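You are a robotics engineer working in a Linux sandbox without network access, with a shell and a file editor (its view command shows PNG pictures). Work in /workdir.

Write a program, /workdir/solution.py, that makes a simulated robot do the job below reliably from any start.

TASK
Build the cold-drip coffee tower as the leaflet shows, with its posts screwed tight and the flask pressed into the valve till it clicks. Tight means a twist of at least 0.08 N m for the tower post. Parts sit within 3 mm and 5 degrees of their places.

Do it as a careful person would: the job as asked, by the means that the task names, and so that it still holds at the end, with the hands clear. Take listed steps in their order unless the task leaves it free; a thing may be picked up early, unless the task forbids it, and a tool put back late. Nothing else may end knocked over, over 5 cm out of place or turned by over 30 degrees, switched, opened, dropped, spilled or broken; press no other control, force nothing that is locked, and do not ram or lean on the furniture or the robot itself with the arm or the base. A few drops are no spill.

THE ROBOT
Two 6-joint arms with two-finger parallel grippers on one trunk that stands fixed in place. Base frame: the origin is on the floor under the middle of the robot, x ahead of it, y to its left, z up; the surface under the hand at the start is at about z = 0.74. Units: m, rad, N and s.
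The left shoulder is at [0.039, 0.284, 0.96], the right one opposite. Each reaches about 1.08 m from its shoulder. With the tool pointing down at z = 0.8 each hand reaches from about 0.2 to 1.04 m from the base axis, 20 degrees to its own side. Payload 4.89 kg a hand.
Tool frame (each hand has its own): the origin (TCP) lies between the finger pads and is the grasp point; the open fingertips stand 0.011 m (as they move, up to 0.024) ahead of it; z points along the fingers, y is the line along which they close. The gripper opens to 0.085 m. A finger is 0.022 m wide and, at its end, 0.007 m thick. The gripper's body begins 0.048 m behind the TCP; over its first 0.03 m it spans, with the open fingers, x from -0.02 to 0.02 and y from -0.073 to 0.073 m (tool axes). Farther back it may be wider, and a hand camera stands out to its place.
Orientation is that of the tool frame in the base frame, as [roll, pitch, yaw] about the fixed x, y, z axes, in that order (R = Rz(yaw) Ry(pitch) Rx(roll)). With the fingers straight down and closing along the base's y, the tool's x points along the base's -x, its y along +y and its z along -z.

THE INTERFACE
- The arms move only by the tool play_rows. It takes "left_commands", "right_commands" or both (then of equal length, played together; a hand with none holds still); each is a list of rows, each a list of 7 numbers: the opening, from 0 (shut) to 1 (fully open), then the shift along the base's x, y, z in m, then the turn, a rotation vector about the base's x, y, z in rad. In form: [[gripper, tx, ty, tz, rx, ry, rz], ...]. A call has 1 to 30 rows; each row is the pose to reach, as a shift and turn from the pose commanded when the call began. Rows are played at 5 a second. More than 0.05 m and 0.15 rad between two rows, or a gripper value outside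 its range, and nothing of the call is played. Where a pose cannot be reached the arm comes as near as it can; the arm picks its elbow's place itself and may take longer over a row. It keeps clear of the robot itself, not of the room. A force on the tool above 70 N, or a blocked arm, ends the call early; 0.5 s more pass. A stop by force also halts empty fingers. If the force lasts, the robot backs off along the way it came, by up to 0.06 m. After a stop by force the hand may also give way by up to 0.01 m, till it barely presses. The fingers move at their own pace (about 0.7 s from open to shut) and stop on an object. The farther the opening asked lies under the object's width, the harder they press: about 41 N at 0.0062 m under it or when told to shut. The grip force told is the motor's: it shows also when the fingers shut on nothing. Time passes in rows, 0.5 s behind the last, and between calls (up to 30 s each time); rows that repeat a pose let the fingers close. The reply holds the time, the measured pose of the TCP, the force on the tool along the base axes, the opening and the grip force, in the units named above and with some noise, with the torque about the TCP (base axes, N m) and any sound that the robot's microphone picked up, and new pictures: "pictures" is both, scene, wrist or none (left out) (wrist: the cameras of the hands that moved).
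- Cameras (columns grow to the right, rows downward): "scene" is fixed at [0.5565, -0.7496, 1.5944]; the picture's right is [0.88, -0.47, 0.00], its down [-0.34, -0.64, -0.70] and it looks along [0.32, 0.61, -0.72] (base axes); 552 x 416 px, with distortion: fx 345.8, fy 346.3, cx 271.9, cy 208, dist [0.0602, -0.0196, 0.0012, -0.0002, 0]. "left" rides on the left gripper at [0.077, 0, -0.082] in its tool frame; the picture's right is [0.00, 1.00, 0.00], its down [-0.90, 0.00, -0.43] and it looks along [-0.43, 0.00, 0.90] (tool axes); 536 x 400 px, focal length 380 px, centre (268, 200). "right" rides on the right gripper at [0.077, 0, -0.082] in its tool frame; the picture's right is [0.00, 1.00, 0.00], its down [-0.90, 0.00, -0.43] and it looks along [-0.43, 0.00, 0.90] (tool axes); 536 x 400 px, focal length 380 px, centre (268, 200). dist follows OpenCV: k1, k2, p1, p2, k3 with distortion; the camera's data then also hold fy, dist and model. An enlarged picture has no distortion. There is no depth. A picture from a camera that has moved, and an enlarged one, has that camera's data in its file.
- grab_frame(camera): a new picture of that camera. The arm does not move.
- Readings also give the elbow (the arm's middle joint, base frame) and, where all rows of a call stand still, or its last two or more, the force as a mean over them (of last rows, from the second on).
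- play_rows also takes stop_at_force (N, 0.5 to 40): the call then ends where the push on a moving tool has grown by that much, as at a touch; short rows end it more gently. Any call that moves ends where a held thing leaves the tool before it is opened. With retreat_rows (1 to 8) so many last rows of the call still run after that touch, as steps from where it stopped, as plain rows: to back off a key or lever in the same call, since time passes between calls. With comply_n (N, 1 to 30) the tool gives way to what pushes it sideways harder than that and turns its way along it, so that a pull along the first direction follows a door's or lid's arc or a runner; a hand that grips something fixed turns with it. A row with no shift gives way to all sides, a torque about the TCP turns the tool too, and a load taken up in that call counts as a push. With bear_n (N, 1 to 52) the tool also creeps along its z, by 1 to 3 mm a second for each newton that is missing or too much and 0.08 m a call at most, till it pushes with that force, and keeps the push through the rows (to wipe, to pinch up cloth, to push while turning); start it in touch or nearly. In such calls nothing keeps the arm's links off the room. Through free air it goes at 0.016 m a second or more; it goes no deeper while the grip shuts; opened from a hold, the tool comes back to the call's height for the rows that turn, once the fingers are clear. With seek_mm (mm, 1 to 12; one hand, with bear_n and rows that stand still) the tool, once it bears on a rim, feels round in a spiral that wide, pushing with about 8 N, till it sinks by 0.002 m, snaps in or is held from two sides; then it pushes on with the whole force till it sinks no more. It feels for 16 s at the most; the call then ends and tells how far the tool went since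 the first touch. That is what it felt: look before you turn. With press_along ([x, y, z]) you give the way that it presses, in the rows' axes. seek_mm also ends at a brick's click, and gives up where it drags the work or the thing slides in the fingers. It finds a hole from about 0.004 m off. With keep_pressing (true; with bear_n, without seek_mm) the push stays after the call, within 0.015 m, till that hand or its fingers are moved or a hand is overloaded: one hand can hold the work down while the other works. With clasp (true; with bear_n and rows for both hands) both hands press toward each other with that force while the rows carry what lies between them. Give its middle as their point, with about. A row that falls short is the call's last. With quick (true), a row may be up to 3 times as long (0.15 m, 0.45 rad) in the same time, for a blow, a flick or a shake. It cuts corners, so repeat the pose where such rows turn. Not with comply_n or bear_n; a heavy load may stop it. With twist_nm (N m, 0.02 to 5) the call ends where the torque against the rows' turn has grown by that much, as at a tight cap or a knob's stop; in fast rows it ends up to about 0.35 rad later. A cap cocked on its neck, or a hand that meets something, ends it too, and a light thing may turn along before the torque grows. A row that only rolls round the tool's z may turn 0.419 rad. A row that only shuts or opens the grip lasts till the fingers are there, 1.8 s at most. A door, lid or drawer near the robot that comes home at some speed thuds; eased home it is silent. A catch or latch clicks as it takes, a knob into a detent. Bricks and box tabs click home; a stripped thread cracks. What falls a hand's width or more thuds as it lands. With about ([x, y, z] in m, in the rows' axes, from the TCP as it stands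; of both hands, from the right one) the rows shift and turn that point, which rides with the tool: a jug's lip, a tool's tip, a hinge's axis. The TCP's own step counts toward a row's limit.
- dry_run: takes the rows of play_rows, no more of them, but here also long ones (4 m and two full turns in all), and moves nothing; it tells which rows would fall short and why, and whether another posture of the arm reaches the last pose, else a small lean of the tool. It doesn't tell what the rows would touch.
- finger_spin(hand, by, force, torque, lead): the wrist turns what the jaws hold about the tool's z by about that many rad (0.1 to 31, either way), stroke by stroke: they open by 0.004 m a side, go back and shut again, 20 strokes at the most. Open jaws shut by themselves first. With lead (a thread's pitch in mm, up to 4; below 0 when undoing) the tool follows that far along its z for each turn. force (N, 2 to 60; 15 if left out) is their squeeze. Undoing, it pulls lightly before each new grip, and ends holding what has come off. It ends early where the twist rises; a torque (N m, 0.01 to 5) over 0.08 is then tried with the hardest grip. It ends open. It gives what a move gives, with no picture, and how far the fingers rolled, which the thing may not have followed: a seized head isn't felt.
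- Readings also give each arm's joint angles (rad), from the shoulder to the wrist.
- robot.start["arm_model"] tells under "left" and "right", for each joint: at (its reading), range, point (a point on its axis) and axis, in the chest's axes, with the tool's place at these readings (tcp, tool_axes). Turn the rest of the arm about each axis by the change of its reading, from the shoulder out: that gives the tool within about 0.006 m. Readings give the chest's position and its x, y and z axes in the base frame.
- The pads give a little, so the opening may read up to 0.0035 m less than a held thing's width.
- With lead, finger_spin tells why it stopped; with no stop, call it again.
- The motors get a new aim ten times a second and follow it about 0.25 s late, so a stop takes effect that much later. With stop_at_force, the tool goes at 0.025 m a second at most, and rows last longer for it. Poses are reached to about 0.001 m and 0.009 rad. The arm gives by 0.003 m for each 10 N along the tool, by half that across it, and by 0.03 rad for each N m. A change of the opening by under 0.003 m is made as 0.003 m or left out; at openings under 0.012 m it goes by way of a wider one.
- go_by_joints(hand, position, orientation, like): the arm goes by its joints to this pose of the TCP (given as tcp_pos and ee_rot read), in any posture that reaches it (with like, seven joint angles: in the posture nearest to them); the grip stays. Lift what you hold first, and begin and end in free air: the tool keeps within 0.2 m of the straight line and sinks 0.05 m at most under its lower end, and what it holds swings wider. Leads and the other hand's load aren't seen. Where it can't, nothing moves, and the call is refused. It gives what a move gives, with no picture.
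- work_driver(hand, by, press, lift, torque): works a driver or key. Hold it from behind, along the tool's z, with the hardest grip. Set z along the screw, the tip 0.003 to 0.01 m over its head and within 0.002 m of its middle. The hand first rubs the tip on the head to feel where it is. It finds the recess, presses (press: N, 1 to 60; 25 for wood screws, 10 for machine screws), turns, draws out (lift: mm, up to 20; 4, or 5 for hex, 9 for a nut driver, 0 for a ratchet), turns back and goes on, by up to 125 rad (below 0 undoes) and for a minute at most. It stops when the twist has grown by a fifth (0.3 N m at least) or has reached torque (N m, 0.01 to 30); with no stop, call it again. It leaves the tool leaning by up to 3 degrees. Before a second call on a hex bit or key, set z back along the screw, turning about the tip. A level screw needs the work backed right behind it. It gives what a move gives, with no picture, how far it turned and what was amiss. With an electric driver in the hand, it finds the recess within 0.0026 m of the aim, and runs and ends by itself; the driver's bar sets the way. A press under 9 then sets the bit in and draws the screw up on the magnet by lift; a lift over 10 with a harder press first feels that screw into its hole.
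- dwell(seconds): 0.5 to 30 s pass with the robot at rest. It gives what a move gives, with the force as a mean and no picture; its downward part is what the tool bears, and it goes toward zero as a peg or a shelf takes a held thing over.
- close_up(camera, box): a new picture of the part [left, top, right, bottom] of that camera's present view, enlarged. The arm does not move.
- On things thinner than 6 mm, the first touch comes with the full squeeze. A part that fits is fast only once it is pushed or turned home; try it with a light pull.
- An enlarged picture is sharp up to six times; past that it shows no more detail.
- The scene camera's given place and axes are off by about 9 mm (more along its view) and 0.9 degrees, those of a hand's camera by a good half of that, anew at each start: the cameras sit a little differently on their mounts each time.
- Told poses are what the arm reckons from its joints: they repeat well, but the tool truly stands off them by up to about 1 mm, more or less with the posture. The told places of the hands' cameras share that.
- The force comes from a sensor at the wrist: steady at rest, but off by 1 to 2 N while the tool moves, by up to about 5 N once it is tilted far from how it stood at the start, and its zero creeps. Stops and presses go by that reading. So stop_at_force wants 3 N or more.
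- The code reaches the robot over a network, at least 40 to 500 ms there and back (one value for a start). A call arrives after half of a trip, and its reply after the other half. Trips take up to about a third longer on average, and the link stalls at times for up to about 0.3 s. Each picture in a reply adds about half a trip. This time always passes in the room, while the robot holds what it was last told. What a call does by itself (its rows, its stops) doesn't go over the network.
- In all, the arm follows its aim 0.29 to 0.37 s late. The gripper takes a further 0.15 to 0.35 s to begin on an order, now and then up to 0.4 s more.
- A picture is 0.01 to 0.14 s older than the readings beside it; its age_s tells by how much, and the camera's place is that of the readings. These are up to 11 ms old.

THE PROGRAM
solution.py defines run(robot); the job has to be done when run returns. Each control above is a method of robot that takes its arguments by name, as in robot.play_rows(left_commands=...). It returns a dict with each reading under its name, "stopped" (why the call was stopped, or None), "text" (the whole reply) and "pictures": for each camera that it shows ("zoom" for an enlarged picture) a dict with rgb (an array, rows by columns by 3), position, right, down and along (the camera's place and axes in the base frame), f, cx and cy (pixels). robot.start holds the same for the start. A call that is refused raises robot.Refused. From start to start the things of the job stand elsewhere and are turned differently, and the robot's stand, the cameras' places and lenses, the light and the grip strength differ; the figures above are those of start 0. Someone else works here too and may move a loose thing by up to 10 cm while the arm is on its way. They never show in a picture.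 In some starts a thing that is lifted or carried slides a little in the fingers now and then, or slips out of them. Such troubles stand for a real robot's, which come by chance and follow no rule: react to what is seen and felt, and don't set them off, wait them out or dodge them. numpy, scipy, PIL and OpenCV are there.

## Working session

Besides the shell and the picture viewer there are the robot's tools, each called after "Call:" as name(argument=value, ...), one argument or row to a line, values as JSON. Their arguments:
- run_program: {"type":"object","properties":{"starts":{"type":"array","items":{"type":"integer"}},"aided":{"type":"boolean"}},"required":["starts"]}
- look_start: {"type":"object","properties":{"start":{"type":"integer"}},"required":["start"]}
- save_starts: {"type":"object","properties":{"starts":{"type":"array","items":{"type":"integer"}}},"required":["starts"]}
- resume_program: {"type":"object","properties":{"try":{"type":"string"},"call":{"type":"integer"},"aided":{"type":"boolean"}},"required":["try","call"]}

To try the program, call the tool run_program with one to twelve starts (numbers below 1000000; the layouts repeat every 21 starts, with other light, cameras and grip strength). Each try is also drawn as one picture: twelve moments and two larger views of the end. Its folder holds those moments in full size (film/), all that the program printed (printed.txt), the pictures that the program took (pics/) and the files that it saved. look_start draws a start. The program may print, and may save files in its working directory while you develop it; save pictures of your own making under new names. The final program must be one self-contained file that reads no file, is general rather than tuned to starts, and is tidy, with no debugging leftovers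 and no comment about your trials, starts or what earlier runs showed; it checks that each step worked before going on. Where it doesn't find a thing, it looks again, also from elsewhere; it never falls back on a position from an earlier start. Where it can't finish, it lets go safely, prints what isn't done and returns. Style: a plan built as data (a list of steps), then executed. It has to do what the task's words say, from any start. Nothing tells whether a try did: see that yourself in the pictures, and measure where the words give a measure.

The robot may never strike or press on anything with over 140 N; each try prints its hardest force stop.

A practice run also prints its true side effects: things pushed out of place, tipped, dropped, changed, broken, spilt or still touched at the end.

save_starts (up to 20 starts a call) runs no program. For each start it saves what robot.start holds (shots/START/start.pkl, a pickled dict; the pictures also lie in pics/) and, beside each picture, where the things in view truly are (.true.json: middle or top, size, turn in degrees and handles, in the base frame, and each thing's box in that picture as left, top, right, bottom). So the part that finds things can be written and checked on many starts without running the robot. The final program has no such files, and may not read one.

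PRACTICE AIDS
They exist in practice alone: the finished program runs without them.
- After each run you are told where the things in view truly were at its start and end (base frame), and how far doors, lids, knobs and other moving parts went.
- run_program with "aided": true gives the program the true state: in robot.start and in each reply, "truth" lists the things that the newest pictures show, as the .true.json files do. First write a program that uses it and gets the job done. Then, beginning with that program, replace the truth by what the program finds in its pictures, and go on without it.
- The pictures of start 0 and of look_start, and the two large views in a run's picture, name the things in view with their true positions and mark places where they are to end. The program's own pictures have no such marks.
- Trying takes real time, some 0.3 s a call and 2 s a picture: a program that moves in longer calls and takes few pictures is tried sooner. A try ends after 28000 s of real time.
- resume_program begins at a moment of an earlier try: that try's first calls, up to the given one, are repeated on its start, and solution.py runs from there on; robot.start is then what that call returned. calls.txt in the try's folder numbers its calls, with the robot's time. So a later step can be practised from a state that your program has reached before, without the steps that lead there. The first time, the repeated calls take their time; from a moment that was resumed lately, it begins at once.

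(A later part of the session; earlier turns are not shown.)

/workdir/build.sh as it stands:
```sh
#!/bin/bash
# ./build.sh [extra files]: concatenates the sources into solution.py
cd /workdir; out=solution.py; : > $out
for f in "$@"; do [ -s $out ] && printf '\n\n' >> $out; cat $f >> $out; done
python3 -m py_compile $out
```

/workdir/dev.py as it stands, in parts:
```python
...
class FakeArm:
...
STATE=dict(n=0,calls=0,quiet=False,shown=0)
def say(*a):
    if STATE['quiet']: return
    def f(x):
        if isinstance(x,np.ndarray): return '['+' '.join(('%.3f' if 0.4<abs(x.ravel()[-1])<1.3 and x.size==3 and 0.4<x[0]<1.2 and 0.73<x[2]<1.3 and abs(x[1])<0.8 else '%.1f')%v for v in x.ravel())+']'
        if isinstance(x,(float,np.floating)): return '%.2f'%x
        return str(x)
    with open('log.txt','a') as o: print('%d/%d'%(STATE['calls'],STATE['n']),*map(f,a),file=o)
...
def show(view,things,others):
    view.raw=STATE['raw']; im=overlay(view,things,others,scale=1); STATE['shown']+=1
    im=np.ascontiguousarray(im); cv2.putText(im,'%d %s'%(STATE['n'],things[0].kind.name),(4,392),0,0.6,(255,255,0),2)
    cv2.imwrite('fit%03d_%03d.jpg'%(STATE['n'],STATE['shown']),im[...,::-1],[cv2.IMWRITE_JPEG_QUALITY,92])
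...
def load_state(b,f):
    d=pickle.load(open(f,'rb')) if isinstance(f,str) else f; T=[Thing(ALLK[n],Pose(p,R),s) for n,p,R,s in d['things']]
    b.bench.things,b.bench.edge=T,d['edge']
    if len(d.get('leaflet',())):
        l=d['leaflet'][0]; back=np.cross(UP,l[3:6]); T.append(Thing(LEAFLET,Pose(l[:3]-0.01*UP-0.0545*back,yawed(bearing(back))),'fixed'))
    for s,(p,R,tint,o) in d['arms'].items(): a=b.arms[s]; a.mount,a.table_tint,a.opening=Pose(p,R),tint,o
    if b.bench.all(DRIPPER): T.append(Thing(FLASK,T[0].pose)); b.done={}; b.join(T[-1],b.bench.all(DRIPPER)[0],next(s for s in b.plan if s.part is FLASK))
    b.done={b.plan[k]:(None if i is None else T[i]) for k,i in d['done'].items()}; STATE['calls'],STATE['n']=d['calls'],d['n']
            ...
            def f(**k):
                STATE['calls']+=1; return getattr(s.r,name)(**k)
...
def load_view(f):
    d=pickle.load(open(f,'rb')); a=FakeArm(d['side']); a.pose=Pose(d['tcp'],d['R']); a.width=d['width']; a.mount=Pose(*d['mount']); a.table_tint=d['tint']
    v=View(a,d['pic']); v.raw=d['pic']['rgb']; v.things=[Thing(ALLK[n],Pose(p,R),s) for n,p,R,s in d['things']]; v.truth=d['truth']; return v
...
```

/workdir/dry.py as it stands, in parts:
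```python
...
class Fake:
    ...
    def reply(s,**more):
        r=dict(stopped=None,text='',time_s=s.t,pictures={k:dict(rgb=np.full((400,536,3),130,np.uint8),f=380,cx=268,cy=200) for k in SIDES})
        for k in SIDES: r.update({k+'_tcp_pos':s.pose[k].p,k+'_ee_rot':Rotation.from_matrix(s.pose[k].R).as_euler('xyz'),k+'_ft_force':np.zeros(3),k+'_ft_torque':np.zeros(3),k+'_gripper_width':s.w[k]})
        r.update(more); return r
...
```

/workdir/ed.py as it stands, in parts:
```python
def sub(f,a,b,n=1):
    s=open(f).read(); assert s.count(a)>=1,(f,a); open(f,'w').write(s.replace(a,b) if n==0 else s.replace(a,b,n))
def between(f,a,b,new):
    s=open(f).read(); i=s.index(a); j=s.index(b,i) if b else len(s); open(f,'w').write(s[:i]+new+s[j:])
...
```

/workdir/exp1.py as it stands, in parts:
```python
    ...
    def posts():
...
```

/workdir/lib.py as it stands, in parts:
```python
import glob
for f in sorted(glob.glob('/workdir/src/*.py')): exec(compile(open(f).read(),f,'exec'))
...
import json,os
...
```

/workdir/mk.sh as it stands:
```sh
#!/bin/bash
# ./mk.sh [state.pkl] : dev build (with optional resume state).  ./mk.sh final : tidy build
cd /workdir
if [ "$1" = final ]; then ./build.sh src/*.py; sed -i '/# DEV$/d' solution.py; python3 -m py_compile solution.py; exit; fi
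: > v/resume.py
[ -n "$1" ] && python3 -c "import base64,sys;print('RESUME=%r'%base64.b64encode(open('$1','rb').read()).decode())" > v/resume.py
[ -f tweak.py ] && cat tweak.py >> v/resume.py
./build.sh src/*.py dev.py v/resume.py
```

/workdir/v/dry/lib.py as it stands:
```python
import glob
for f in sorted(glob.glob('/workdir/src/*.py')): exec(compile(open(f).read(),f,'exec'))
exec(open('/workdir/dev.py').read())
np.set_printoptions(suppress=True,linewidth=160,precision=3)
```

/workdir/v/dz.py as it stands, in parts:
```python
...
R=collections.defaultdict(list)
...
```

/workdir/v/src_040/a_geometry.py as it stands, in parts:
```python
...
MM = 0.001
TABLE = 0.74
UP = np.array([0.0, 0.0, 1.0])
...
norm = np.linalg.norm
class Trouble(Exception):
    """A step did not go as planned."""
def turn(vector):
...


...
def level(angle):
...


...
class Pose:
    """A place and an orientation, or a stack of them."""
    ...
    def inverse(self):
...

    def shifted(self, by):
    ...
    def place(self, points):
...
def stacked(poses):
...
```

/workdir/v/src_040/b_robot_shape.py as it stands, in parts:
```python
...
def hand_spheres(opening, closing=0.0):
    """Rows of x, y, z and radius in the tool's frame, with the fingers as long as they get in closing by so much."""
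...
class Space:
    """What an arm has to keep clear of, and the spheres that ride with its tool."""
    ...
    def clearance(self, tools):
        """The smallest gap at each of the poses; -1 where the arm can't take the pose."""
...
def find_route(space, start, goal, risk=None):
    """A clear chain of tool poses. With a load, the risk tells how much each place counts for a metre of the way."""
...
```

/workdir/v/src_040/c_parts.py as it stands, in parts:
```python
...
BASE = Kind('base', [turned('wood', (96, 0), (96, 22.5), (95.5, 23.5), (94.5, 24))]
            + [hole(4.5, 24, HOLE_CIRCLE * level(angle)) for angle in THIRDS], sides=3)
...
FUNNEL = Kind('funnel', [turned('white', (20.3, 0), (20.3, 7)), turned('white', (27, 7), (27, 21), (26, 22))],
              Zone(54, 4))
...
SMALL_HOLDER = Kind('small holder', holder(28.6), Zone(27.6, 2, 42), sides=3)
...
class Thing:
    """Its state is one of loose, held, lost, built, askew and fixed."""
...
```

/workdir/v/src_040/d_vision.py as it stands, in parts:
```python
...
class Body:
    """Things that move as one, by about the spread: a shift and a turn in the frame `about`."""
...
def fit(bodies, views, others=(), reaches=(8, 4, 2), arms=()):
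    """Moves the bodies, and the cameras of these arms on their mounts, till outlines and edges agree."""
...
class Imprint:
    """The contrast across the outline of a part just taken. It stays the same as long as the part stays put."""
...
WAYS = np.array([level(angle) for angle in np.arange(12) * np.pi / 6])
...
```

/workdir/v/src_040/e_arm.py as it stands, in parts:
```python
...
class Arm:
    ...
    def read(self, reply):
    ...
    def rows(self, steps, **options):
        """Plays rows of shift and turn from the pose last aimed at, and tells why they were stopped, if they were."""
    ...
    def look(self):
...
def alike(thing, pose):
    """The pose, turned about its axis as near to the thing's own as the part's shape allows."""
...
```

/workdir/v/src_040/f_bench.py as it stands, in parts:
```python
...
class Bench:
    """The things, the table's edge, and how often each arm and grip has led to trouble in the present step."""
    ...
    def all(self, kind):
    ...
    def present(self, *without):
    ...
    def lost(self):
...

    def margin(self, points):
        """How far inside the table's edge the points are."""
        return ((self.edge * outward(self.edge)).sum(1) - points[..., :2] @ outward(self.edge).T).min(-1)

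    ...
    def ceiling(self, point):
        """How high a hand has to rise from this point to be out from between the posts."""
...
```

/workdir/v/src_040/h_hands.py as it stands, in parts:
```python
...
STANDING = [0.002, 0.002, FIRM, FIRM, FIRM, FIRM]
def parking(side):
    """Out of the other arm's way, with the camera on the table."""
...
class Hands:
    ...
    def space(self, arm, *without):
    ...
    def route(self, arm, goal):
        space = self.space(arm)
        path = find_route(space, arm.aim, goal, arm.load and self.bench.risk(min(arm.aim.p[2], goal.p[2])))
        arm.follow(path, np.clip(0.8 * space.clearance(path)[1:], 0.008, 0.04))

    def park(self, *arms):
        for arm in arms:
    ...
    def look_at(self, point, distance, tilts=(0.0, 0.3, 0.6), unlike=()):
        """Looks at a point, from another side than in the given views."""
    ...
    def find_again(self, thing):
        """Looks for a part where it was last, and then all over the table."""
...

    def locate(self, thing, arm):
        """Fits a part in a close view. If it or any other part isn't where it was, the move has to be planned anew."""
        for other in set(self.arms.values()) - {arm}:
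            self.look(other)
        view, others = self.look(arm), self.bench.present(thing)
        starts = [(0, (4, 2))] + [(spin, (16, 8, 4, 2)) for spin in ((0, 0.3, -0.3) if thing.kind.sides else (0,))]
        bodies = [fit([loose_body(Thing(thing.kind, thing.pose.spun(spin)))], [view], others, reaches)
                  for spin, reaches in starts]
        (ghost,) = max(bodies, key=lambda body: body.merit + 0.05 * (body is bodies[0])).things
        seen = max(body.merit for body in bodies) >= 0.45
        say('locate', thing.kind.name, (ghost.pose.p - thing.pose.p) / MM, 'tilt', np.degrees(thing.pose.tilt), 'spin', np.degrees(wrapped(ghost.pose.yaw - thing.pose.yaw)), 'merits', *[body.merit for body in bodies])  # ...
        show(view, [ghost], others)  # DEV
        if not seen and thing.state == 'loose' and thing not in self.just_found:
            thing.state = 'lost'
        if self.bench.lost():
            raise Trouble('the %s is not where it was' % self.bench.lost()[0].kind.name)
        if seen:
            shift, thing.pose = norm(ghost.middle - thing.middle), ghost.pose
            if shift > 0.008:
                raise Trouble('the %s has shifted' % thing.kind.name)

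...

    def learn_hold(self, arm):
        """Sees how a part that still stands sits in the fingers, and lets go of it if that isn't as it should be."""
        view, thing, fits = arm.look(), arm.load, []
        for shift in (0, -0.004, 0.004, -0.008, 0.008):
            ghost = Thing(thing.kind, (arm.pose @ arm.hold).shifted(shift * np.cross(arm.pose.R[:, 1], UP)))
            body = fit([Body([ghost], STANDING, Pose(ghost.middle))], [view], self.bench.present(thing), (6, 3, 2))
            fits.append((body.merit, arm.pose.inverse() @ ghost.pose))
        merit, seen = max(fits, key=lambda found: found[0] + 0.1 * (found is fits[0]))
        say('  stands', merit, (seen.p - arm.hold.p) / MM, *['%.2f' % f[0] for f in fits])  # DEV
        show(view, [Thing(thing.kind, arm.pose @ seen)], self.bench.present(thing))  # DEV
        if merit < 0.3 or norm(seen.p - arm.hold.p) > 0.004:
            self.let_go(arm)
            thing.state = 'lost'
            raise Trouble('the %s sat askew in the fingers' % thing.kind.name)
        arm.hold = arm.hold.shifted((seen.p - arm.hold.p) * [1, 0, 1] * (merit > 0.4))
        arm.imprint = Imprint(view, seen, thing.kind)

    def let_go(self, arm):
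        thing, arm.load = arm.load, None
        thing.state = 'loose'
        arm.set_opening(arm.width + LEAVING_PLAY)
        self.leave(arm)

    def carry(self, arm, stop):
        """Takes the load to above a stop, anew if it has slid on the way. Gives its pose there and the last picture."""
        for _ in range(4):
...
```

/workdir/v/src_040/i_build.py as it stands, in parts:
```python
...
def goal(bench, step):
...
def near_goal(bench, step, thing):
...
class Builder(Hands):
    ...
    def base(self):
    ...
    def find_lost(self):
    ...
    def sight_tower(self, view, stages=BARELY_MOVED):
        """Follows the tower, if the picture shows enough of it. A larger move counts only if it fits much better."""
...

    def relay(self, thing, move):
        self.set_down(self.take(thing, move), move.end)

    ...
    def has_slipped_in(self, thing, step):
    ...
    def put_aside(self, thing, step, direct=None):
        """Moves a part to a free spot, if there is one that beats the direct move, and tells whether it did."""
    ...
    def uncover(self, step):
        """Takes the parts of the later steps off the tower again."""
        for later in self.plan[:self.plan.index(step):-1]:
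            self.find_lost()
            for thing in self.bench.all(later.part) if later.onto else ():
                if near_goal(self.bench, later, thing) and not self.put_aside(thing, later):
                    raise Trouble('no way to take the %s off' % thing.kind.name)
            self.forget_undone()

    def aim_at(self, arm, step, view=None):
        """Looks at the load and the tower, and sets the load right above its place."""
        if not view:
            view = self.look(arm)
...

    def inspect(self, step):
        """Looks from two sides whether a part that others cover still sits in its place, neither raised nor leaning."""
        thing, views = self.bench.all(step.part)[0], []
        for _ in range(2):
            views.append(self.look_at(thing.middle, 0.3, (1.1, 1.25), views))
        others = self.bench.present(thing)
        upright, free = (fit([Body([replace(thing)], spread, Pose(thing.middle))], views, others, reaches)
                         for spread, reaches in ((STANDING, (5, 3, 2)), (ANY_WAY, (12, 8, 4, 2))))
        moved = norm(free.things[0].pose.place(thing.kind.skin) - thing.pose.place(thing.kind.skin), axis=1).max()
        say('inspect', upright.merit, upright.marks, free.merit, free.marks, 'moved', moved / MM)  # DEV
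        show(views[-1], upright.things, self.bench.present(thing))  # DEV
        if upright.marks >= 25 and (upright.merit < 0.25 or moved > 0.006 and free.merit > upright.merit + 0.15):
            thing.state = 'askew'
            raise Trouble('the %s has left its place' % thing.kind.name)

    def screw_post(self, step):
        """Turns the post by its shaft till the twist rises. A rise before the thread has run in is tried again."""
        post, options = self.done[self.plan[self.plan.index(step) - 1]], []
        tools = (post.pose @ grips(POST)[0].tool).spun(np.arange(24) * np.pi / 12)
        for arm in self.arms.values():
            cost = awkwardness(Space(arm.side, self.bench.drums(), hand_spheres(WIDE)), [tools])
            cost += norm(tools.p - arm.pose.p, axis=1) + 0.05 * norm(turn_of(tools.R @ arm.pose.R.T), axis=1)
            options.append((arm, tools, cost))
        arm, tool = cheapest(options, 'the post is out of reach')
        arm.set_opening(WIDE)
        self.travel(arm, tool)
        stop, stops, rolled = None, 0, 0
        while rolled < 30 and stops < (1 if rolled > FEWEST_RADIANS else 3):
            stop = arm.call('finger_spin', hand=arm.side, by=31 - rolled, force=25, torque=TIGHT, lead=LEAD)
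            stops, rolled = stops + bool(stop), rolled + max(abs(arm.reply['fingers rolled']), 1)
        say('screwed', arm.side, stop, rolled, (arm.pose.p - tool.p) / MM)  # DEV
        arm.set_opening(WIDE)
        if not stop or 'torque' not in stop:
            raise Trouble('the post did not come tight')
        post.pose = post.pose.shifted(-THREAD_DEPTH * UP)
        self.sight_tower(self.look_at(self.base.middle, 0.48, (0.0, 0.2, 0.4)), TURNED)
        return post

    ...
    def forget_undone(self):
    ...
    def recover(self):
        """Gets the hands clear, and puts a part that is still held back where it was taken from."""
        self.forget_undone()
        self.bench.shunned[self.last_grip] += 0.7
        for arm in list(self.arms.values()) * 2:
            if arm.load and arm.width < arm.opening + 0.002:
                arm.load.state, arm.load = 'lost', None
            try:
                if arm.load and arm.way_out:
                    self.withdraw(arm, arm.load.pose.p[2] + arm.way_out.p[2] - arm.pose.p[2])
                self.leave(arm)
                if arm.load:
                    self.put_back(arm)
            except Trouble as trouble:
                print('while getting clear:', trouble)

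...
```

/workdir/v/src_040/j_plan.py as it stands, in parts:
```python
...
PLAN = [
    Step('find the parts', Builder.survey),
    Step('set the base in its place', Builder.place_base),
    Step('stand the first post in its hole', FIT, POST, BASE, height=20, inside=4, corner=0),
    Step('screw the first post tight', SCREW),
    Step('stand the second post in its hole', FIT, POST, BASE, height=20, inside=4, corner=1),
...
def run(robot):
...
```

```bash
cd /workdir; export OMP_NUM_THREADS=1; cat ed.py; python3 - <<'E'
exec(open('ed.py').read())
# inspection
between(I,"    def inspect(self, step):","    def screw_post(self, step):",'''    def inspect(self, step):
        """Looks whether a part that others cover still sits level in its place. Doubt calls for more pairs of views."""
        thing, views, merits = self.bench.all(step.part)[0], [], []
        cocked = Pose(thing.middle + 0.006 * UP, turn(0.28 * WAYS[::2])) @ thing.pose.shifted(-thing.middle)
        for _ in range(3):
            for _ in range(2):
                views.append(self.look_at(thing.middle, 0.3, (1.1, 1.25), views))
            seated, *leaning = (fit([Body([Thing(thing.kind, pose)], STANDING, Pose(thing.middle))], views[-2:],
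                                    self.bench.present(thing), (5, 3, 2)) for pose in (thing.pose, *cocked))
            merits.append((seated.merit, max(body.merit for body in leaning)))
            say('inspect', *merits[-1], seated.marks)  # DEV
            as_seated, as_leaning = np.mean(merits, 0)
            if seated.marks < 12 or as_seated > max(0.25, as_leaning - 0.12):
                return
        thing.state = 'askew'
        raise Trouble('the %s has left its place' % thing.kind.name)

''')
# a picture that can't tell is no proof of a bad hold
between(H,"    def learn_hold(self, arm):","    def let_go(self, arm):",'''    def learn_hold(self, arm):
        """Sees how a part that still stands sits in the fingers, and lets go of it if that isn't as it should be."""
        view, thing, bodies = arm.look(), arm.load, []
        for shift in (0, -0.004, 0.004, -0.008, 0.008):
            ghost = Thing(thing.kind, (arm.pose @ arm.hold).shifted(shift * np.cross(arm.pose.R[:, 1], UP)))
            body = Body([ghost], STANDING, Pose(ghost.middle))
            bodies.append(fit([body], [view], self.bench.present(thing), (6, 3, 2)))
        best, telling = max(bodies, key=lambda body: body.merit + 0.1 * (body is bodies[0])), bodies[0].marks >= 12
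        seen = arm.pose.inverse() @ best.things[0].pose if telling else arm.hold
        say('  stands', best.merit, (seen.p - arm.hold.p) / MM, *['%.2f' % body.merit for body in bodies])  # DEV
        show(view, [Thing(thing.kind, arm.pose @ seen)], self.bench.present(thing))  # DEV
        if telling and (best.merit < 0.3 or norm(seen.p - arm.hold.p) > 0.004):
            self.let_go(arm)
            thing.state = 'lost'
            raise Trouble('the %s sat askew in the fingers' % thing.kind.name)
        arm.hold = arm.hold.shifted((seen.p - arm.hold.p) * [1, 0, 1] * (best.merit > 0.4))
        arm.imprint = Imprint(view, seen, thing.kind)

''')
# lost parts stay obstacles
sub(F,'''    def margin(self, points):''','''    def haunts(self):
        """Where lost parts may be: where they were last and, if that was over the base, anywhere among the posts."""
        for thing in self.lost():
            yield thing.drums()
            if self.ceiling(thing.middle) > TABLE:
                yield np.array([[*self.all(BASE)[0].pose.p + 0.157 * UP, *UP, 0.09, 0.157]])

    def margin(self, points):''')
sub(H,'''        space = self.space(arm)
        path = find_route(''','''        space = self.space(arm)
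        for drums in self.bench.haunts():
            if replace(space, drums=drums).clearance(stacked([arm.aim, goal])).min() > 0.008:
                space.drums = np.vstack([space.drums, drums])
        path = find_route(''')
sub(H,'''            space = self.space(arm)
            total = cost''','''            space = self.space(arm)
            space.drums = np.vstack([space.drums, *self.bench.haunts()])
            total = cost''')
sub(I,'''                arm.load.state, arm.load = 'lost', None
''','''                thing, arm.load = arm.load, None
                fall = thing.pose.place(thing.kind.skin)[:, 2].min() - TABLE
                thing.pose, thing.state = thing.pose.shifted(-fall * UP), 'lost'
''')
sub(I,'''        """Takes the parts of the later steps off the tower again."""
        for later in self.plan[:self.plan.index(step):-1]:
            self.find_lost()
            for thing in self.bench.all(later.part) if later.onto else ():
                if near_goal(self.bench, later, thing) and not self.put_aside(thing, later):
                    raise Trouble('no way to take the %s off' % thing.kind.name)
            self.forget_undone()
''','''        """Takes the parts of the later steps off the tower again."""
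        pairs = [(thing, later) for later in self.plan[:self.plan.index(step):-1] if later.onto
                 for thing in self.bench.all(later.part)]
        for thing, later in pairs:
            self.has_slipped_in(thing, later)
        for thing, later in pairs:
            self.find_lost()
            if near_goal(self.bench, later, thing) and not self.put_aside(thing, later):
                raise Trouble('no way to take the %s off' % thing.kind.name)
            self.forget_undone()
''')
sub(I,'''    def relay(self, thing, move):''','''    def locate(self, thing, arm):
        """A part that is built in stands where the tower does."""
        if thing.state == 'built':
            self.sight_tower(self.look(arm))
        super().locate(thing, arm)

    def relay(self, thing, move):''')
sub(I,'''        thing.state = 'loose'
        for count in range(4):
            if count == len(views):
                point = goal(self.bench, step).place(thing.kind.middle)
                views.append(self.look_at(point, 0.3, (0.6, 0.9) if count % 2 else (0.4, 0.7), views))
''','''        thing.pose, thing.state = alike(thing, goal(self.bench, step)), 'loose'
        for count in range(4):
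            if count == len(views):
                views.append(self.look_at(thing.middle, 0.3, (0.6, 0.9) if count % 2 else (0.4, 0.7), views))
''')
E
diff -r v/src_040 src | head -150; cat v/dry_un.py
```

```text
def sub(f,a,b,n=1):
    s=open(f).read(); assert s.count(a)>=1,(f,a); open(f,'w').write(s.replace(a,b) if n==0 else s.replace(a,b,n))
def between(f,a,b,new):
    s=open(f).read(); i=s.index(a); j=s.index(b,i) if b else len(s); open(f,'w').write(s[:i]+new+s[j:])
import glob
A,B,C,D,E,F,G,H,I,J=sorted(glob.glob('/workdir/src/*.py'))[:10]
diff -r v/src_040/f_bench.py src/f_bench.py
49a50,56
>     def haunts(self):
>         """Where lost parts may be: where they were last and, if that was over the base, anywhere among the posts."""
>         for thing in self.lost():
>             yield thing.drums()
>             if self.ceiling(thing.middle) > TABLE:
>                 yield np.array([[*self.all(BASE)[0].pose.p + 0.157 * UP, *UP, 0.09, 0.157]])
> 
diff -r v/src_040/h_hands.py src/h_hands.py
56a57,59
>         for drums in self.bench.haunts():
>             if replace(space, drums=drums).clearance(stacked([arm.aim, goal])).min() > 0.008:
>                 space.drums = np.vstack([space.drums, drums])
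114a118
>             space.drums = np.vstack([space.drums, *self.bench.haunts()])
223c227
<         view, thing, fits = arm.look(), arm.load, []
---
>         view, thing, bodies = arm.look(), arm.load, []
226,229c230,234
<             body = fit([Body([ghost], STANDING, Pose(ghost.middle))], [view], self.bench.present(thing), (6, 3, 2))
<             fits.append((body.merit, arm.pose.inverse() @ ghost.pose))
<         merit, seen = max(fits, key=lambda found: found[0] + 0.1 * (found is fits[0]))
<         say('  stands', merit, (seen.p - arm.hold.p) / MM, *['%.2f' % f[0] for f in fits])  # DEV
---
>             body = Body([ghost], STANDING, Pose(ghost.middle))
>             bodies.append(fit([body], [view], self.bench.present(thing), (6, 3, 2)))
>         best, telling = max(bodies, key=lambda body: body.merit + 0.1 * (body is bodies[0])), bodies[0].marks >= 12
>         seen = arm.pose.inverse() @ best.things[0].pose if telling else arm.hold
>         say('  stands', best.merit, (seen.p - arm.hold.p) / MM, *['%.2f' % body.merit for body in bodies])  # DEV
231c236
<         if merit < 0.3 or norm(seen.p - arm.hold.p) > 0.004:
---
>         if telling and (best.merit < 0.3 or norm(seen.p - arm.hold.p) > 0.004):
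235c240
<         arm.hold = arm.hold.shifted((seen.p - arm.hold.p) * [1, 0, 1] * (merit > 0.4))
---
>         arm.hold = arm.hold.shifted((seen.p - arm.hold.p) * [1, 0, 1] * (best.merit > 0.4))
diff -r v/src_040/i_build.py src/i_build.py
212a213,218
>     def locate(self, thing, arm):
>         """A part that is built in stands where the tower does."""
>         if thing.state == 'built':
>             self.sight_tower(self.look(arm))
>         super().locate(thing, arm)
> 
362c368,372
<         for later in self.plan[:self.plan.index(step):-1]:
---
>         pairs = [(thing, later) for later in self.plan[:self.plan.index(step):-1] if later.onto
>                  for thing in self.bench.all(later.part)]
>         for thing, later in pairs:
>             self.has_slipped_in(thing, later)
>         for thing, later in pairs:
364,366c374,375
<             for thing in self.bench.all(later.part) if later.onto else ():
<                 if near_goal(self.bench, later, thing) and not self.put_aside(thing, later):
<                     raise Trouble('no way to take the %s off' % thing.kind.name)
---
>             if near_goal(self.bench, later, thing) and not self.put_aside(thing, later):
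>                 raise Trouble('no way to take the %s off' % thing.kind.name)
498c507
<         thing.state = 'loose'
---
>         thing.pose, thing.state = alike(thing, goal(self.bench, step)), 'loose'
501,502c510
<                 point = goal(self.bench, step).place(thing.kind.middle)
<                 views.append(self.look_at(point, 0.3, (0.6, 0.9) if count % 2 else (0.4, 0.7), views))
---
>                 views.append(self.look_at(thing.middle, 0.3, (0.6, 0.9) if count % 2 else (0.4, 0.7), views))
517,529c525,539
<         """Looks from two sides whether a part that others cover still sits in its place, neither raised nor leaning."""
<         thing, views = self.bench.all(step.part)[0], []
<         for _ in range(2):
<             views.append(self.look_at(thing.middle, 0.3, (1.1, 1.25), views))
<         others = self.bench.present(thing)
<         upright, free = (fit([Body([replace(thing)], spread, Pose(thing.middle))], views, others, reaches)
<                          for spread, reaches in ((STANDING, (5, 3, 2)), (ANY_WAY, (12, 8, 4, 2))))
<         moved = norm(free.things[0].pose.place(thing.kind.skin) - thing.pose.place(thing.kind.skin), axis=1).max()
<         say('inspect', upright.merit, upright.marks, free.merit, free.marks, 'moved', moved / MM)  # DEV
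<         show(views[-1], upright.things, self.bench.present(thing))  # DEV
<         if upright.marks >= 25 and (upright.merit < 0.25 or moved > 0.006 and free.merit > upright.merit + 0.15):
<             thing.state = 'askew'
<             raise Trouble('the %s has left its place' % thing.kind.name)
---
>         """Looks whether a part that others cover still sits level in its place. Doubt calls for more pairs of views."""
>         thing, views, merits = self.bench.all(step.part)[0], [], []
>         cocked = Pose(thing.middle + 0.006 * UP, turn(0.28 * WAYS[::2])) @ thing.pose.shifted(-thing.middle)
>         for _ in range(3):
>             for _ in range(2):
>                 views.append(self.look_at(thing.middle, 0.3, (1.1, 1.25), views))
>             seated, *leaning = (fit([Body([Thing(thing.kind, pose)], STANDING, Pose(thing.middle))], views[-2:],
>                                     self.bench.present(thing), (5, 3, 2)) for pose in (thing.pose, *cocked))
>             merits.append((seated.merit, max(body.merit for body in leaning)))
>             say('inspect', *merits[-1], seated.marks)  # DEV
>             as_seated, as_leaning = np.mean(merits, 0)
>             if seated.marks < 12 or as_seated > max(0.25, as_leaning - 0.12):
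>                 return
>         thing.state = 'askew'
>         raise Trouble('the %s has left its place' % thing.kind.name)
568c578,580
<                 arm.load.state, arm.load = 'lost', None
---
>                 thing, arm.load = arm.load, None
>                 fall = thing.pose.place(thing.kind.skin)[:, 2].min() - TABLE
>                 thing.pose, thing.state = thing.pose.shifted(-fall * UP), 'lost'
import sys
args=sys.argv[1:]; sys.argv=sys.argv[:1]
exec(open('dry.py').read().split('for S in map')[0])
def search(s,t,v): t.state='loose'; return True
Bench.search=search; Bench.review=lambda *a:None; verify=lambda *a:None
_i=Builder.inspect
def forced(self,step):
    _i(self,step)
    if 'last' in step.words and step not in SEEN: SEEN.add(step); self.bench.all(FUNNEL)[0].state='askew'; OUT.append('||'); raise Trouble('forced')
for s in PLAN:
    if s.action is _i: s.action=forced
for S in map(int,args):
    SEEN=set(); R=Fake(pickle.load(open('shots/%d/start.pkl'%S,'rb'))); R.o={}; OUT=[]; t0=time.process_time(); print('==',S,flush=True)
    run(R); print('  ',', '.join(OUT),'| sim %.0f cpu %.0f slack %.2f'%(R.t,time.process_time()-t0,R.least),flush=True)
```

```bash
cd /workdir; export OMP_NUM_THREADS=1; rm -f tweak.py; cat > v/t116a.py <<'E'
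exec(open('v/insp2.py').read().split('def reg')[0])
say=show=lambda *a:None
# the real inspect() on the saved pairs of each start, beginning with each of its pairs in turn
from collections import defaultdict
by=defaultdict(list)
for fs in cases: by[fs[0].split('/')[1]].append(fs)
alarms=extra=n=0
for d,pairs in by.items():
    for k in range(len(pairs)):
        order=[x for fs in (pairs*4)[k:k+3] for x in fs]; it=iter(order); used=[]
        b=Builder.__new__(Builder); b.bench=Bench(load_view(order[1]).things)
        b.look_at=lambda *a,**kw:(used.append(1),load_view(next(it)))[1]
        n+=1
        try: b.inspect(PLAN[13])
        except Trouble as e: alarms+=1; print(d,k,e)
        extra+=len(used)>2
print('inspections',n,'needed more views',extra,'false alarms',alarms)
rng=np.random.default_rng(1); hit=n=0
for d,pairs in list(by.items())[::3]:
    order=[x for fs in (pairs*4)[:3] for x in fs]; it=iter(order)
    b=Builder.__new__(Builder); b.bench=Bench(load_view(order[1]).things); f=b.bench.all(FUNNEL)[0]
    f.pose=Pose(f.middle-0.006*UP,turn(0.28*level(rng.uniform(0,6.3))))@f.pose.shifted(-f.middle)
    b.look_at=lambda *a,**kw:load_view(next(it)); n+=1
    try: b.inspect(PLAN[13])
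    except Trouble: hit+=1
print('mismatched pose noticed',hit,'of',n)
# learn_hold and the tower check on the views of start 116
D='runs/040_start116/'
for k in (140,144,148,152,156,160):
    v=load_view(D+'view%03d.pkl'%k); b=Builder.__new__(Builder); b.bench=Bench(v.things); b.just_found=set(); p=b.base.pose.p
    b.sight_tower(v); print(k,'tower shift',(b.base.pose.p-p)/MM)
for k in (180,202):
    v=load_view(D+'view%03d.pkl'%k); b=Builder.__new__(Builder); b.bench=Bench(v.things); b.just_found=set(); p=b.base.pose.p
    try: b.sight_tower(v); print(k,'tower shift',(b.base.pose.p-p)/MM)
    except Trouble as e: print(k,e)
v=load_view(D+'view161.pkl'); b=Builder.__new__(Builder); b.bench=Bench(v.things); a=v.arm; a.look=lambda:v
a.load=b.bench.all(SMALL_HOLDER)[0]; a.hold=a.pose.inverse()@a.load.pose; b.learn_hold(a); print('hold kept; imprint marks',len(a.imprint.points))
E
time python3 v/t116a.py
cat > v/t116b.py <<'E'
import sys
sys.argv=sys.argv[:1]
exec(open('dry.py').read().split('for S in map')[0])
STATE['quiet']=True; Bench.review=lambda *a:None; verify=lambda *a:None
pr=Fake.play_rows
def play(s,**k):
    side='left' if 'left_commands' in k else 'right'; rows=np.array(k[side+'_commands']); P=Pose(s.pose[side].p+rows[:,1:4],turn(rows[:,4:])@s.pose[side].R)
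    GAPS.append(Space(side,TRUE,hand_spheres(.085)).clearance(P).min()); return pr(s,**k)
Fake.play_rows=play; haunts=Bench.haunts
for mode in ('old','left in place','slipped and jammed'):
    R=Fake(pickle.load(open('shots/1001/start.pkl','rb'))); R.o={}; OUT=[]; GAPS=[]; b=Builder(R,PLAN); load_state(b,'runs/040_start116/state09_579.pkl')
    h=b.bench.all(SMALL_HOLDER)[0]; TRUE=h.drums() if mode!='slipped and jammed' else np.vstack([Thing(h.kind,h.pose.shifted(d*UP)).drums() for d in (0,-0.05,0.012)])
    if mode=='slipped and jammed': h.pose=h.pose.shifted((TABLE-h.pose.p[2])*UP)
    Bench.haunts=(lambda s:iter(())) if mode=='old' else haunts
    a=b.arms['left']; a.pose=a.aim=R.pose['left']=load_view('runs/040_start116/view160.pkl').tool
    a=b.arms['right']; a.pose=a.aim=R.pose['right']=parking('right')
    Bench.search=lambda *a:False
    try: b.find_again(h)
    except Trouble as e: print(mode,':',e,'| least gap to the true holder %.0f mm'%(min(GAPS)/MM),len(GAPS),'calls',flush=True)
E
time python3 v/t116b.py
```

```text
90
inspections 90 needed more views 0 false alarms 0
mismatched pose noticed 9 of 12
140 tower shift [-0.538  0.957 -0.   ]
144 tower shift [-0.738  0.164  0.   ]
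148 tower shift [-0.076 -0.131 -0.   ]
152 tower shift [-0.798  0.602 -0.   ]
156 tower shift [-0.348  0.526 -0.   ]
160 tower shift [-0.466  0.653 -0.   ]
180 the tower is not where it was
202 the tower is not where it was
hold kept; imprint marks 80
old : the small holder is nowhere in view | least gap to the true holder -9 mm 23 calls
left in place : the small holder is nowhere in view | least gap to the true holder 32 mm 27 calls
slipped and jammed : the small holder is nowhere in view | least gap to the true holder 29 mm 27 calls
real	0m43.569s
user	0m42.181s
sys	0m1.216s

real	0m3.132s
user	0m2.965s
sys	0m0.164s
```

```bash
cd /workdir; export OMP_NUM_THREADS=1; python3 - <<'E'
exec(open('ed.py').read())
sub(I,'''        for _ in range(3):
            for _ in range(2):
                views.append(self.look_at(thing.middle, 0.3, (1.1, 1.25), views))''','''        for lead in (0.04, 0.08, 0.12):
            for _ in range(2):
                views.append(self.look_at(thing.middle, 0.3, (1.1, 1.25), views))''')
sub(I,"as_leaning - 0.12):","as_leaning - lead):")
E
sed -i 's/list(by.items())\[::3\]/list(by.items())/' v/t116a.py; python3 v/t116a.py | head -4; timeout 400 python3 v/dry_un.py 1003; timeout 100 python3 dry.py 1006
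```

```text
90
inspections 90 needed more views 5 false alarms 0
mismatched pose noticed 33 of 34
140 tower shift [-0.538  0.957 -0.   ]
== 1003
check the funnel a last time: forced
   fin r0u, pos l45o, pos l35o, pos l25o, car r0u, fun r0u, lar l25u, cup r0u, spr l0u, sma l0u, fin r0u, fin r25o, fin r25o, val r0u, fla r55o, lid r12o, ||, lid r25o, fla r25o, fin l12o, fin r12o, fin r0u, sma r0u, spr l0u, cup r0u, lar l25u, fun r0u, lar l25u, cup r0u, spr l0u, sma r0u, fin r0u, fin r12o, fin l12o, fla r25o, lid r12o | sim 1580 cpu 72 slack 0.07
== 1006
   val l0u, pos l35o, pos l25o, pos l12o, car l0u, fun r0u, lar l25u, cup r0u, spr l35o, sma l0u, fin r25o, fin r12o, fin r0u, val l0u, fla r55o, lid r25o | sim 703 cpu 47 slack 0.16
```

```bash
cd /workdir; export OMP_NUM_THREADS=1; cat > v/dry_slip.py <<'E'
import sys
args=sys.argv[1:]; sys.argv=sys.argv[:1]
exec(open('dry.py').read().split('for S in map')[0])
STATE['quiet']=True; Bench.review=lambda *a:None; verify=lambda *a:None
rng=np.random.default_rng(3); HOME={}; pr=Fake.play_rows; SL=Counter()
def restore(b): STATE['b']=b
def play(s,**k):
    r=pr(s,**k); side='left' if 'left_commands' in k else 'right'; a=STATE['b'].arms[side]
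    if a.load and a.imprint is not None and SL[a.load]<1 and a.pose.p[2]>a.origin.p[2]+0.03 and rng.random()<0.25 and sys._getframe(3).f_code.co_name=='play':
        SL[a.load]+=1; HOME[a.load]=a.origin; s.w[side]=a.opening; r=s.reply(stopped='a held thing left the tool')
    return r
Fake.play_rows=play
def search(s,t,v):
    t.pose,t.state=HOME.get(t,t.pose),'loose'; return True
Bench.search=search
cf=Builder.confirm
def confirm(s,t,step,views):
    slipped=not views; r=cf(s,t,step,views)
    if slipped: t.state='lost'; s.look_at(t.middle,0.3,(0.6,0.9)); return False
    return r
Builder.confirm=confirm
for S in map(int,args):
    R=Fake(pickle.load(open('shots/%d/start.pkl'%S,'rb'))); R.o={}; OUT=[]; t0=time.process_time(); print('==',S,flush=True)
    run(R); print('  ',len(OUT),'takes | sim %.0f cpu %.0f slack %.2f'%(R.t,time.process_time()-t0,R.least),flush=True)
E
timeout 540 python3 -u v/dry_slip.py 1002 1005 1009 1012 2>&1 | cut -c1-150
```

```text
== 1002
set the base in its place: the carafe slipped out of the fingers
stand the first post in its hole: the post slipped out of the fingers
stand the second post in its hole: the post slipped out of the fingers
stand the third post in its hole: the post slipped out of the fingers
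lay the spreader in the cup: the spreader slipped out of the fingers
cap the first post: the finial slipped out of the fingers
cap the second post: the finial slipped out of the fingers
press the flask into the valve till it clicks: the flask slipped out of the fingers
put the lid on the flask: the lid slipped out of the fingers
   25 takes | sim 1190 cpu 59 slack 0.13
== 1005
stand the first post in its hole: the post slipped out of the fingers
stand the second post in its hole: the post slipped out of the fingers
stand the third post in its hole: the post slipped out of the fingers
put the carafe in the recess: the carafe slipped out of the fingers
put the funnel on the carafe: the funnel slipped out of the fingers
slide the large holder down the posts: the large holder slipped out of the fingers
put the cup in the large holder: the cup slipped out of the fingers
lay the spreader in the cup: the spreader slipped out of the fingers
put the small holder on the posts: the small holder slipped out of the fingers
cap the second post: the finial slipped out of the fingers
cap the third post: the finial slipped out of the fingers
put the valve in the small holder: the valve slipped out of the fingers
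put the lid on the flask: the lid slipped out of the fingers
   28 takes | sim 1411 cpu 57 slack 0.19
== 1009
stand the second post in its hole: the post slipped out of the fingers
stand the third post in its hole: the post slipped out of the fingers
put the carafe in the recess: the carafe slipped out of the fingers
put the funnel on the carafe: the funnel slipped out of the fingers
slide the large holder down the posts: the large holder slipped out of the fingers
put the cup in the large holder: the cup slipped out of the fingers
lay the spreader in the cup: the spreader slipped out of the fingers
put the small holder on the posts: the small holder slipped out of the fingers
cap the first post: the finial slipped out of the fingers
put the valve in the small holder: the valve slipped out of the fingers
press the flask into the valve till it clicks: the flask slipped out of the fingers
   27 takes | sim 1448 cpu 59 slack 0.24
== 1012
stand the third post in its hole: the post slipped out of the fingers
put the carafe in the recess: the carafe slipped out of the fingers
put the funnel on the carafe: the funnel slipped out of the fingers
put the cup in the large holder: the cup slipped out of the fingers
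cap the first post: the finial slipped out of the fingers
press the flask into the valve till it clicks: the flask slipped out of the fingers
put the valve in the small holder: the flask on its valve slipped out of the fingers
   23 takes | sim 1109 cpu 59 slack 0.18
```

```bash
cd /workdir; export OMP_NUM_THREADS=1; ls tweak.py 2>/dev/null; ./mk.sh final; awk 'length>120{print "long", FNR, length}' solution.py; grep -n -e 'DEV' -e 'say(' -e 'show(' -e 'STATE' -e 'open(' -e pickle -e truth solution.py; python3 - <<'E'
import ast,builtins,re
src=open('solution.py').read(); t=ast.parse(src)
import symtable
st=symtable.symtable(src,'s','exec'); top={s.get_name() for s in st.get_symbols() if s.is_assigned() or s.is_imported() or s.is_namespace()}
def walk(x):
    for s in x.get_symbols():
        if s.is_global() and s.is_referenced() and s.get_name() not in top and not hasattr(builtins,s.get_name()): print('undefined',s.get_name(),x.get_name())
        if x.get_type()=='function' and s.is_local() and s.is_assigned() and not s.is_referenced() and not s.is_parameter() and s.get_name()!='_' and not any(s.get_name() in [q.get_name() for q in c.get_symbols()] for c in x.get_children()): print('unused local',s.get_name(),x.get_name())
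    for c in x.get_children(): walk(c)
walk(st)
for n in top|{n.name for n in ast.walk(t) if isinstance(n,ast.FunctionDef)}:
    if len(re.findall(r'\b%s\b'%n,src))<2 and not n.startswith('__'): print('unused',n)
E
grep -n '#' solution.py | grep -v -- '-----' ; python3 -c "import solution; print(len(solution.PLAN))"; cp solution.py v/final_041.py; rm -rf v/src_041; cp -r src v/src_041; md5sum solution.py
```

```text
284:    def is_open(self, a, b):
302:        way = cheapest_chain(costs, lambda i, j: self.is_open(states[i], states[j]))
308:        if not risk and self.is_open(*ends):
329:            if not is_open(before, node):
unused local elbow posture
unused local end posture
unused local points holder
unused local hulls fit
unused local k genexpr
unused local colour genexpr
unused local tops search
unused local down plan_shove
unused local along plan_shove
unused local by genexpr
unused local posts choose_site
unused local sign poses_across
unused local view locate
unused local others locate
unused local turns plan_slide
531:# Lowest and highest log brightness, red less green and blue less green, each beside the table's own.
1755:# Ways of fitting the tower: each stage has the spread of the shift and of the turn, and its reaches in pixels.
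24
fa92ac2cc3e7b23e37f374b79a8762f7  solution.py
```

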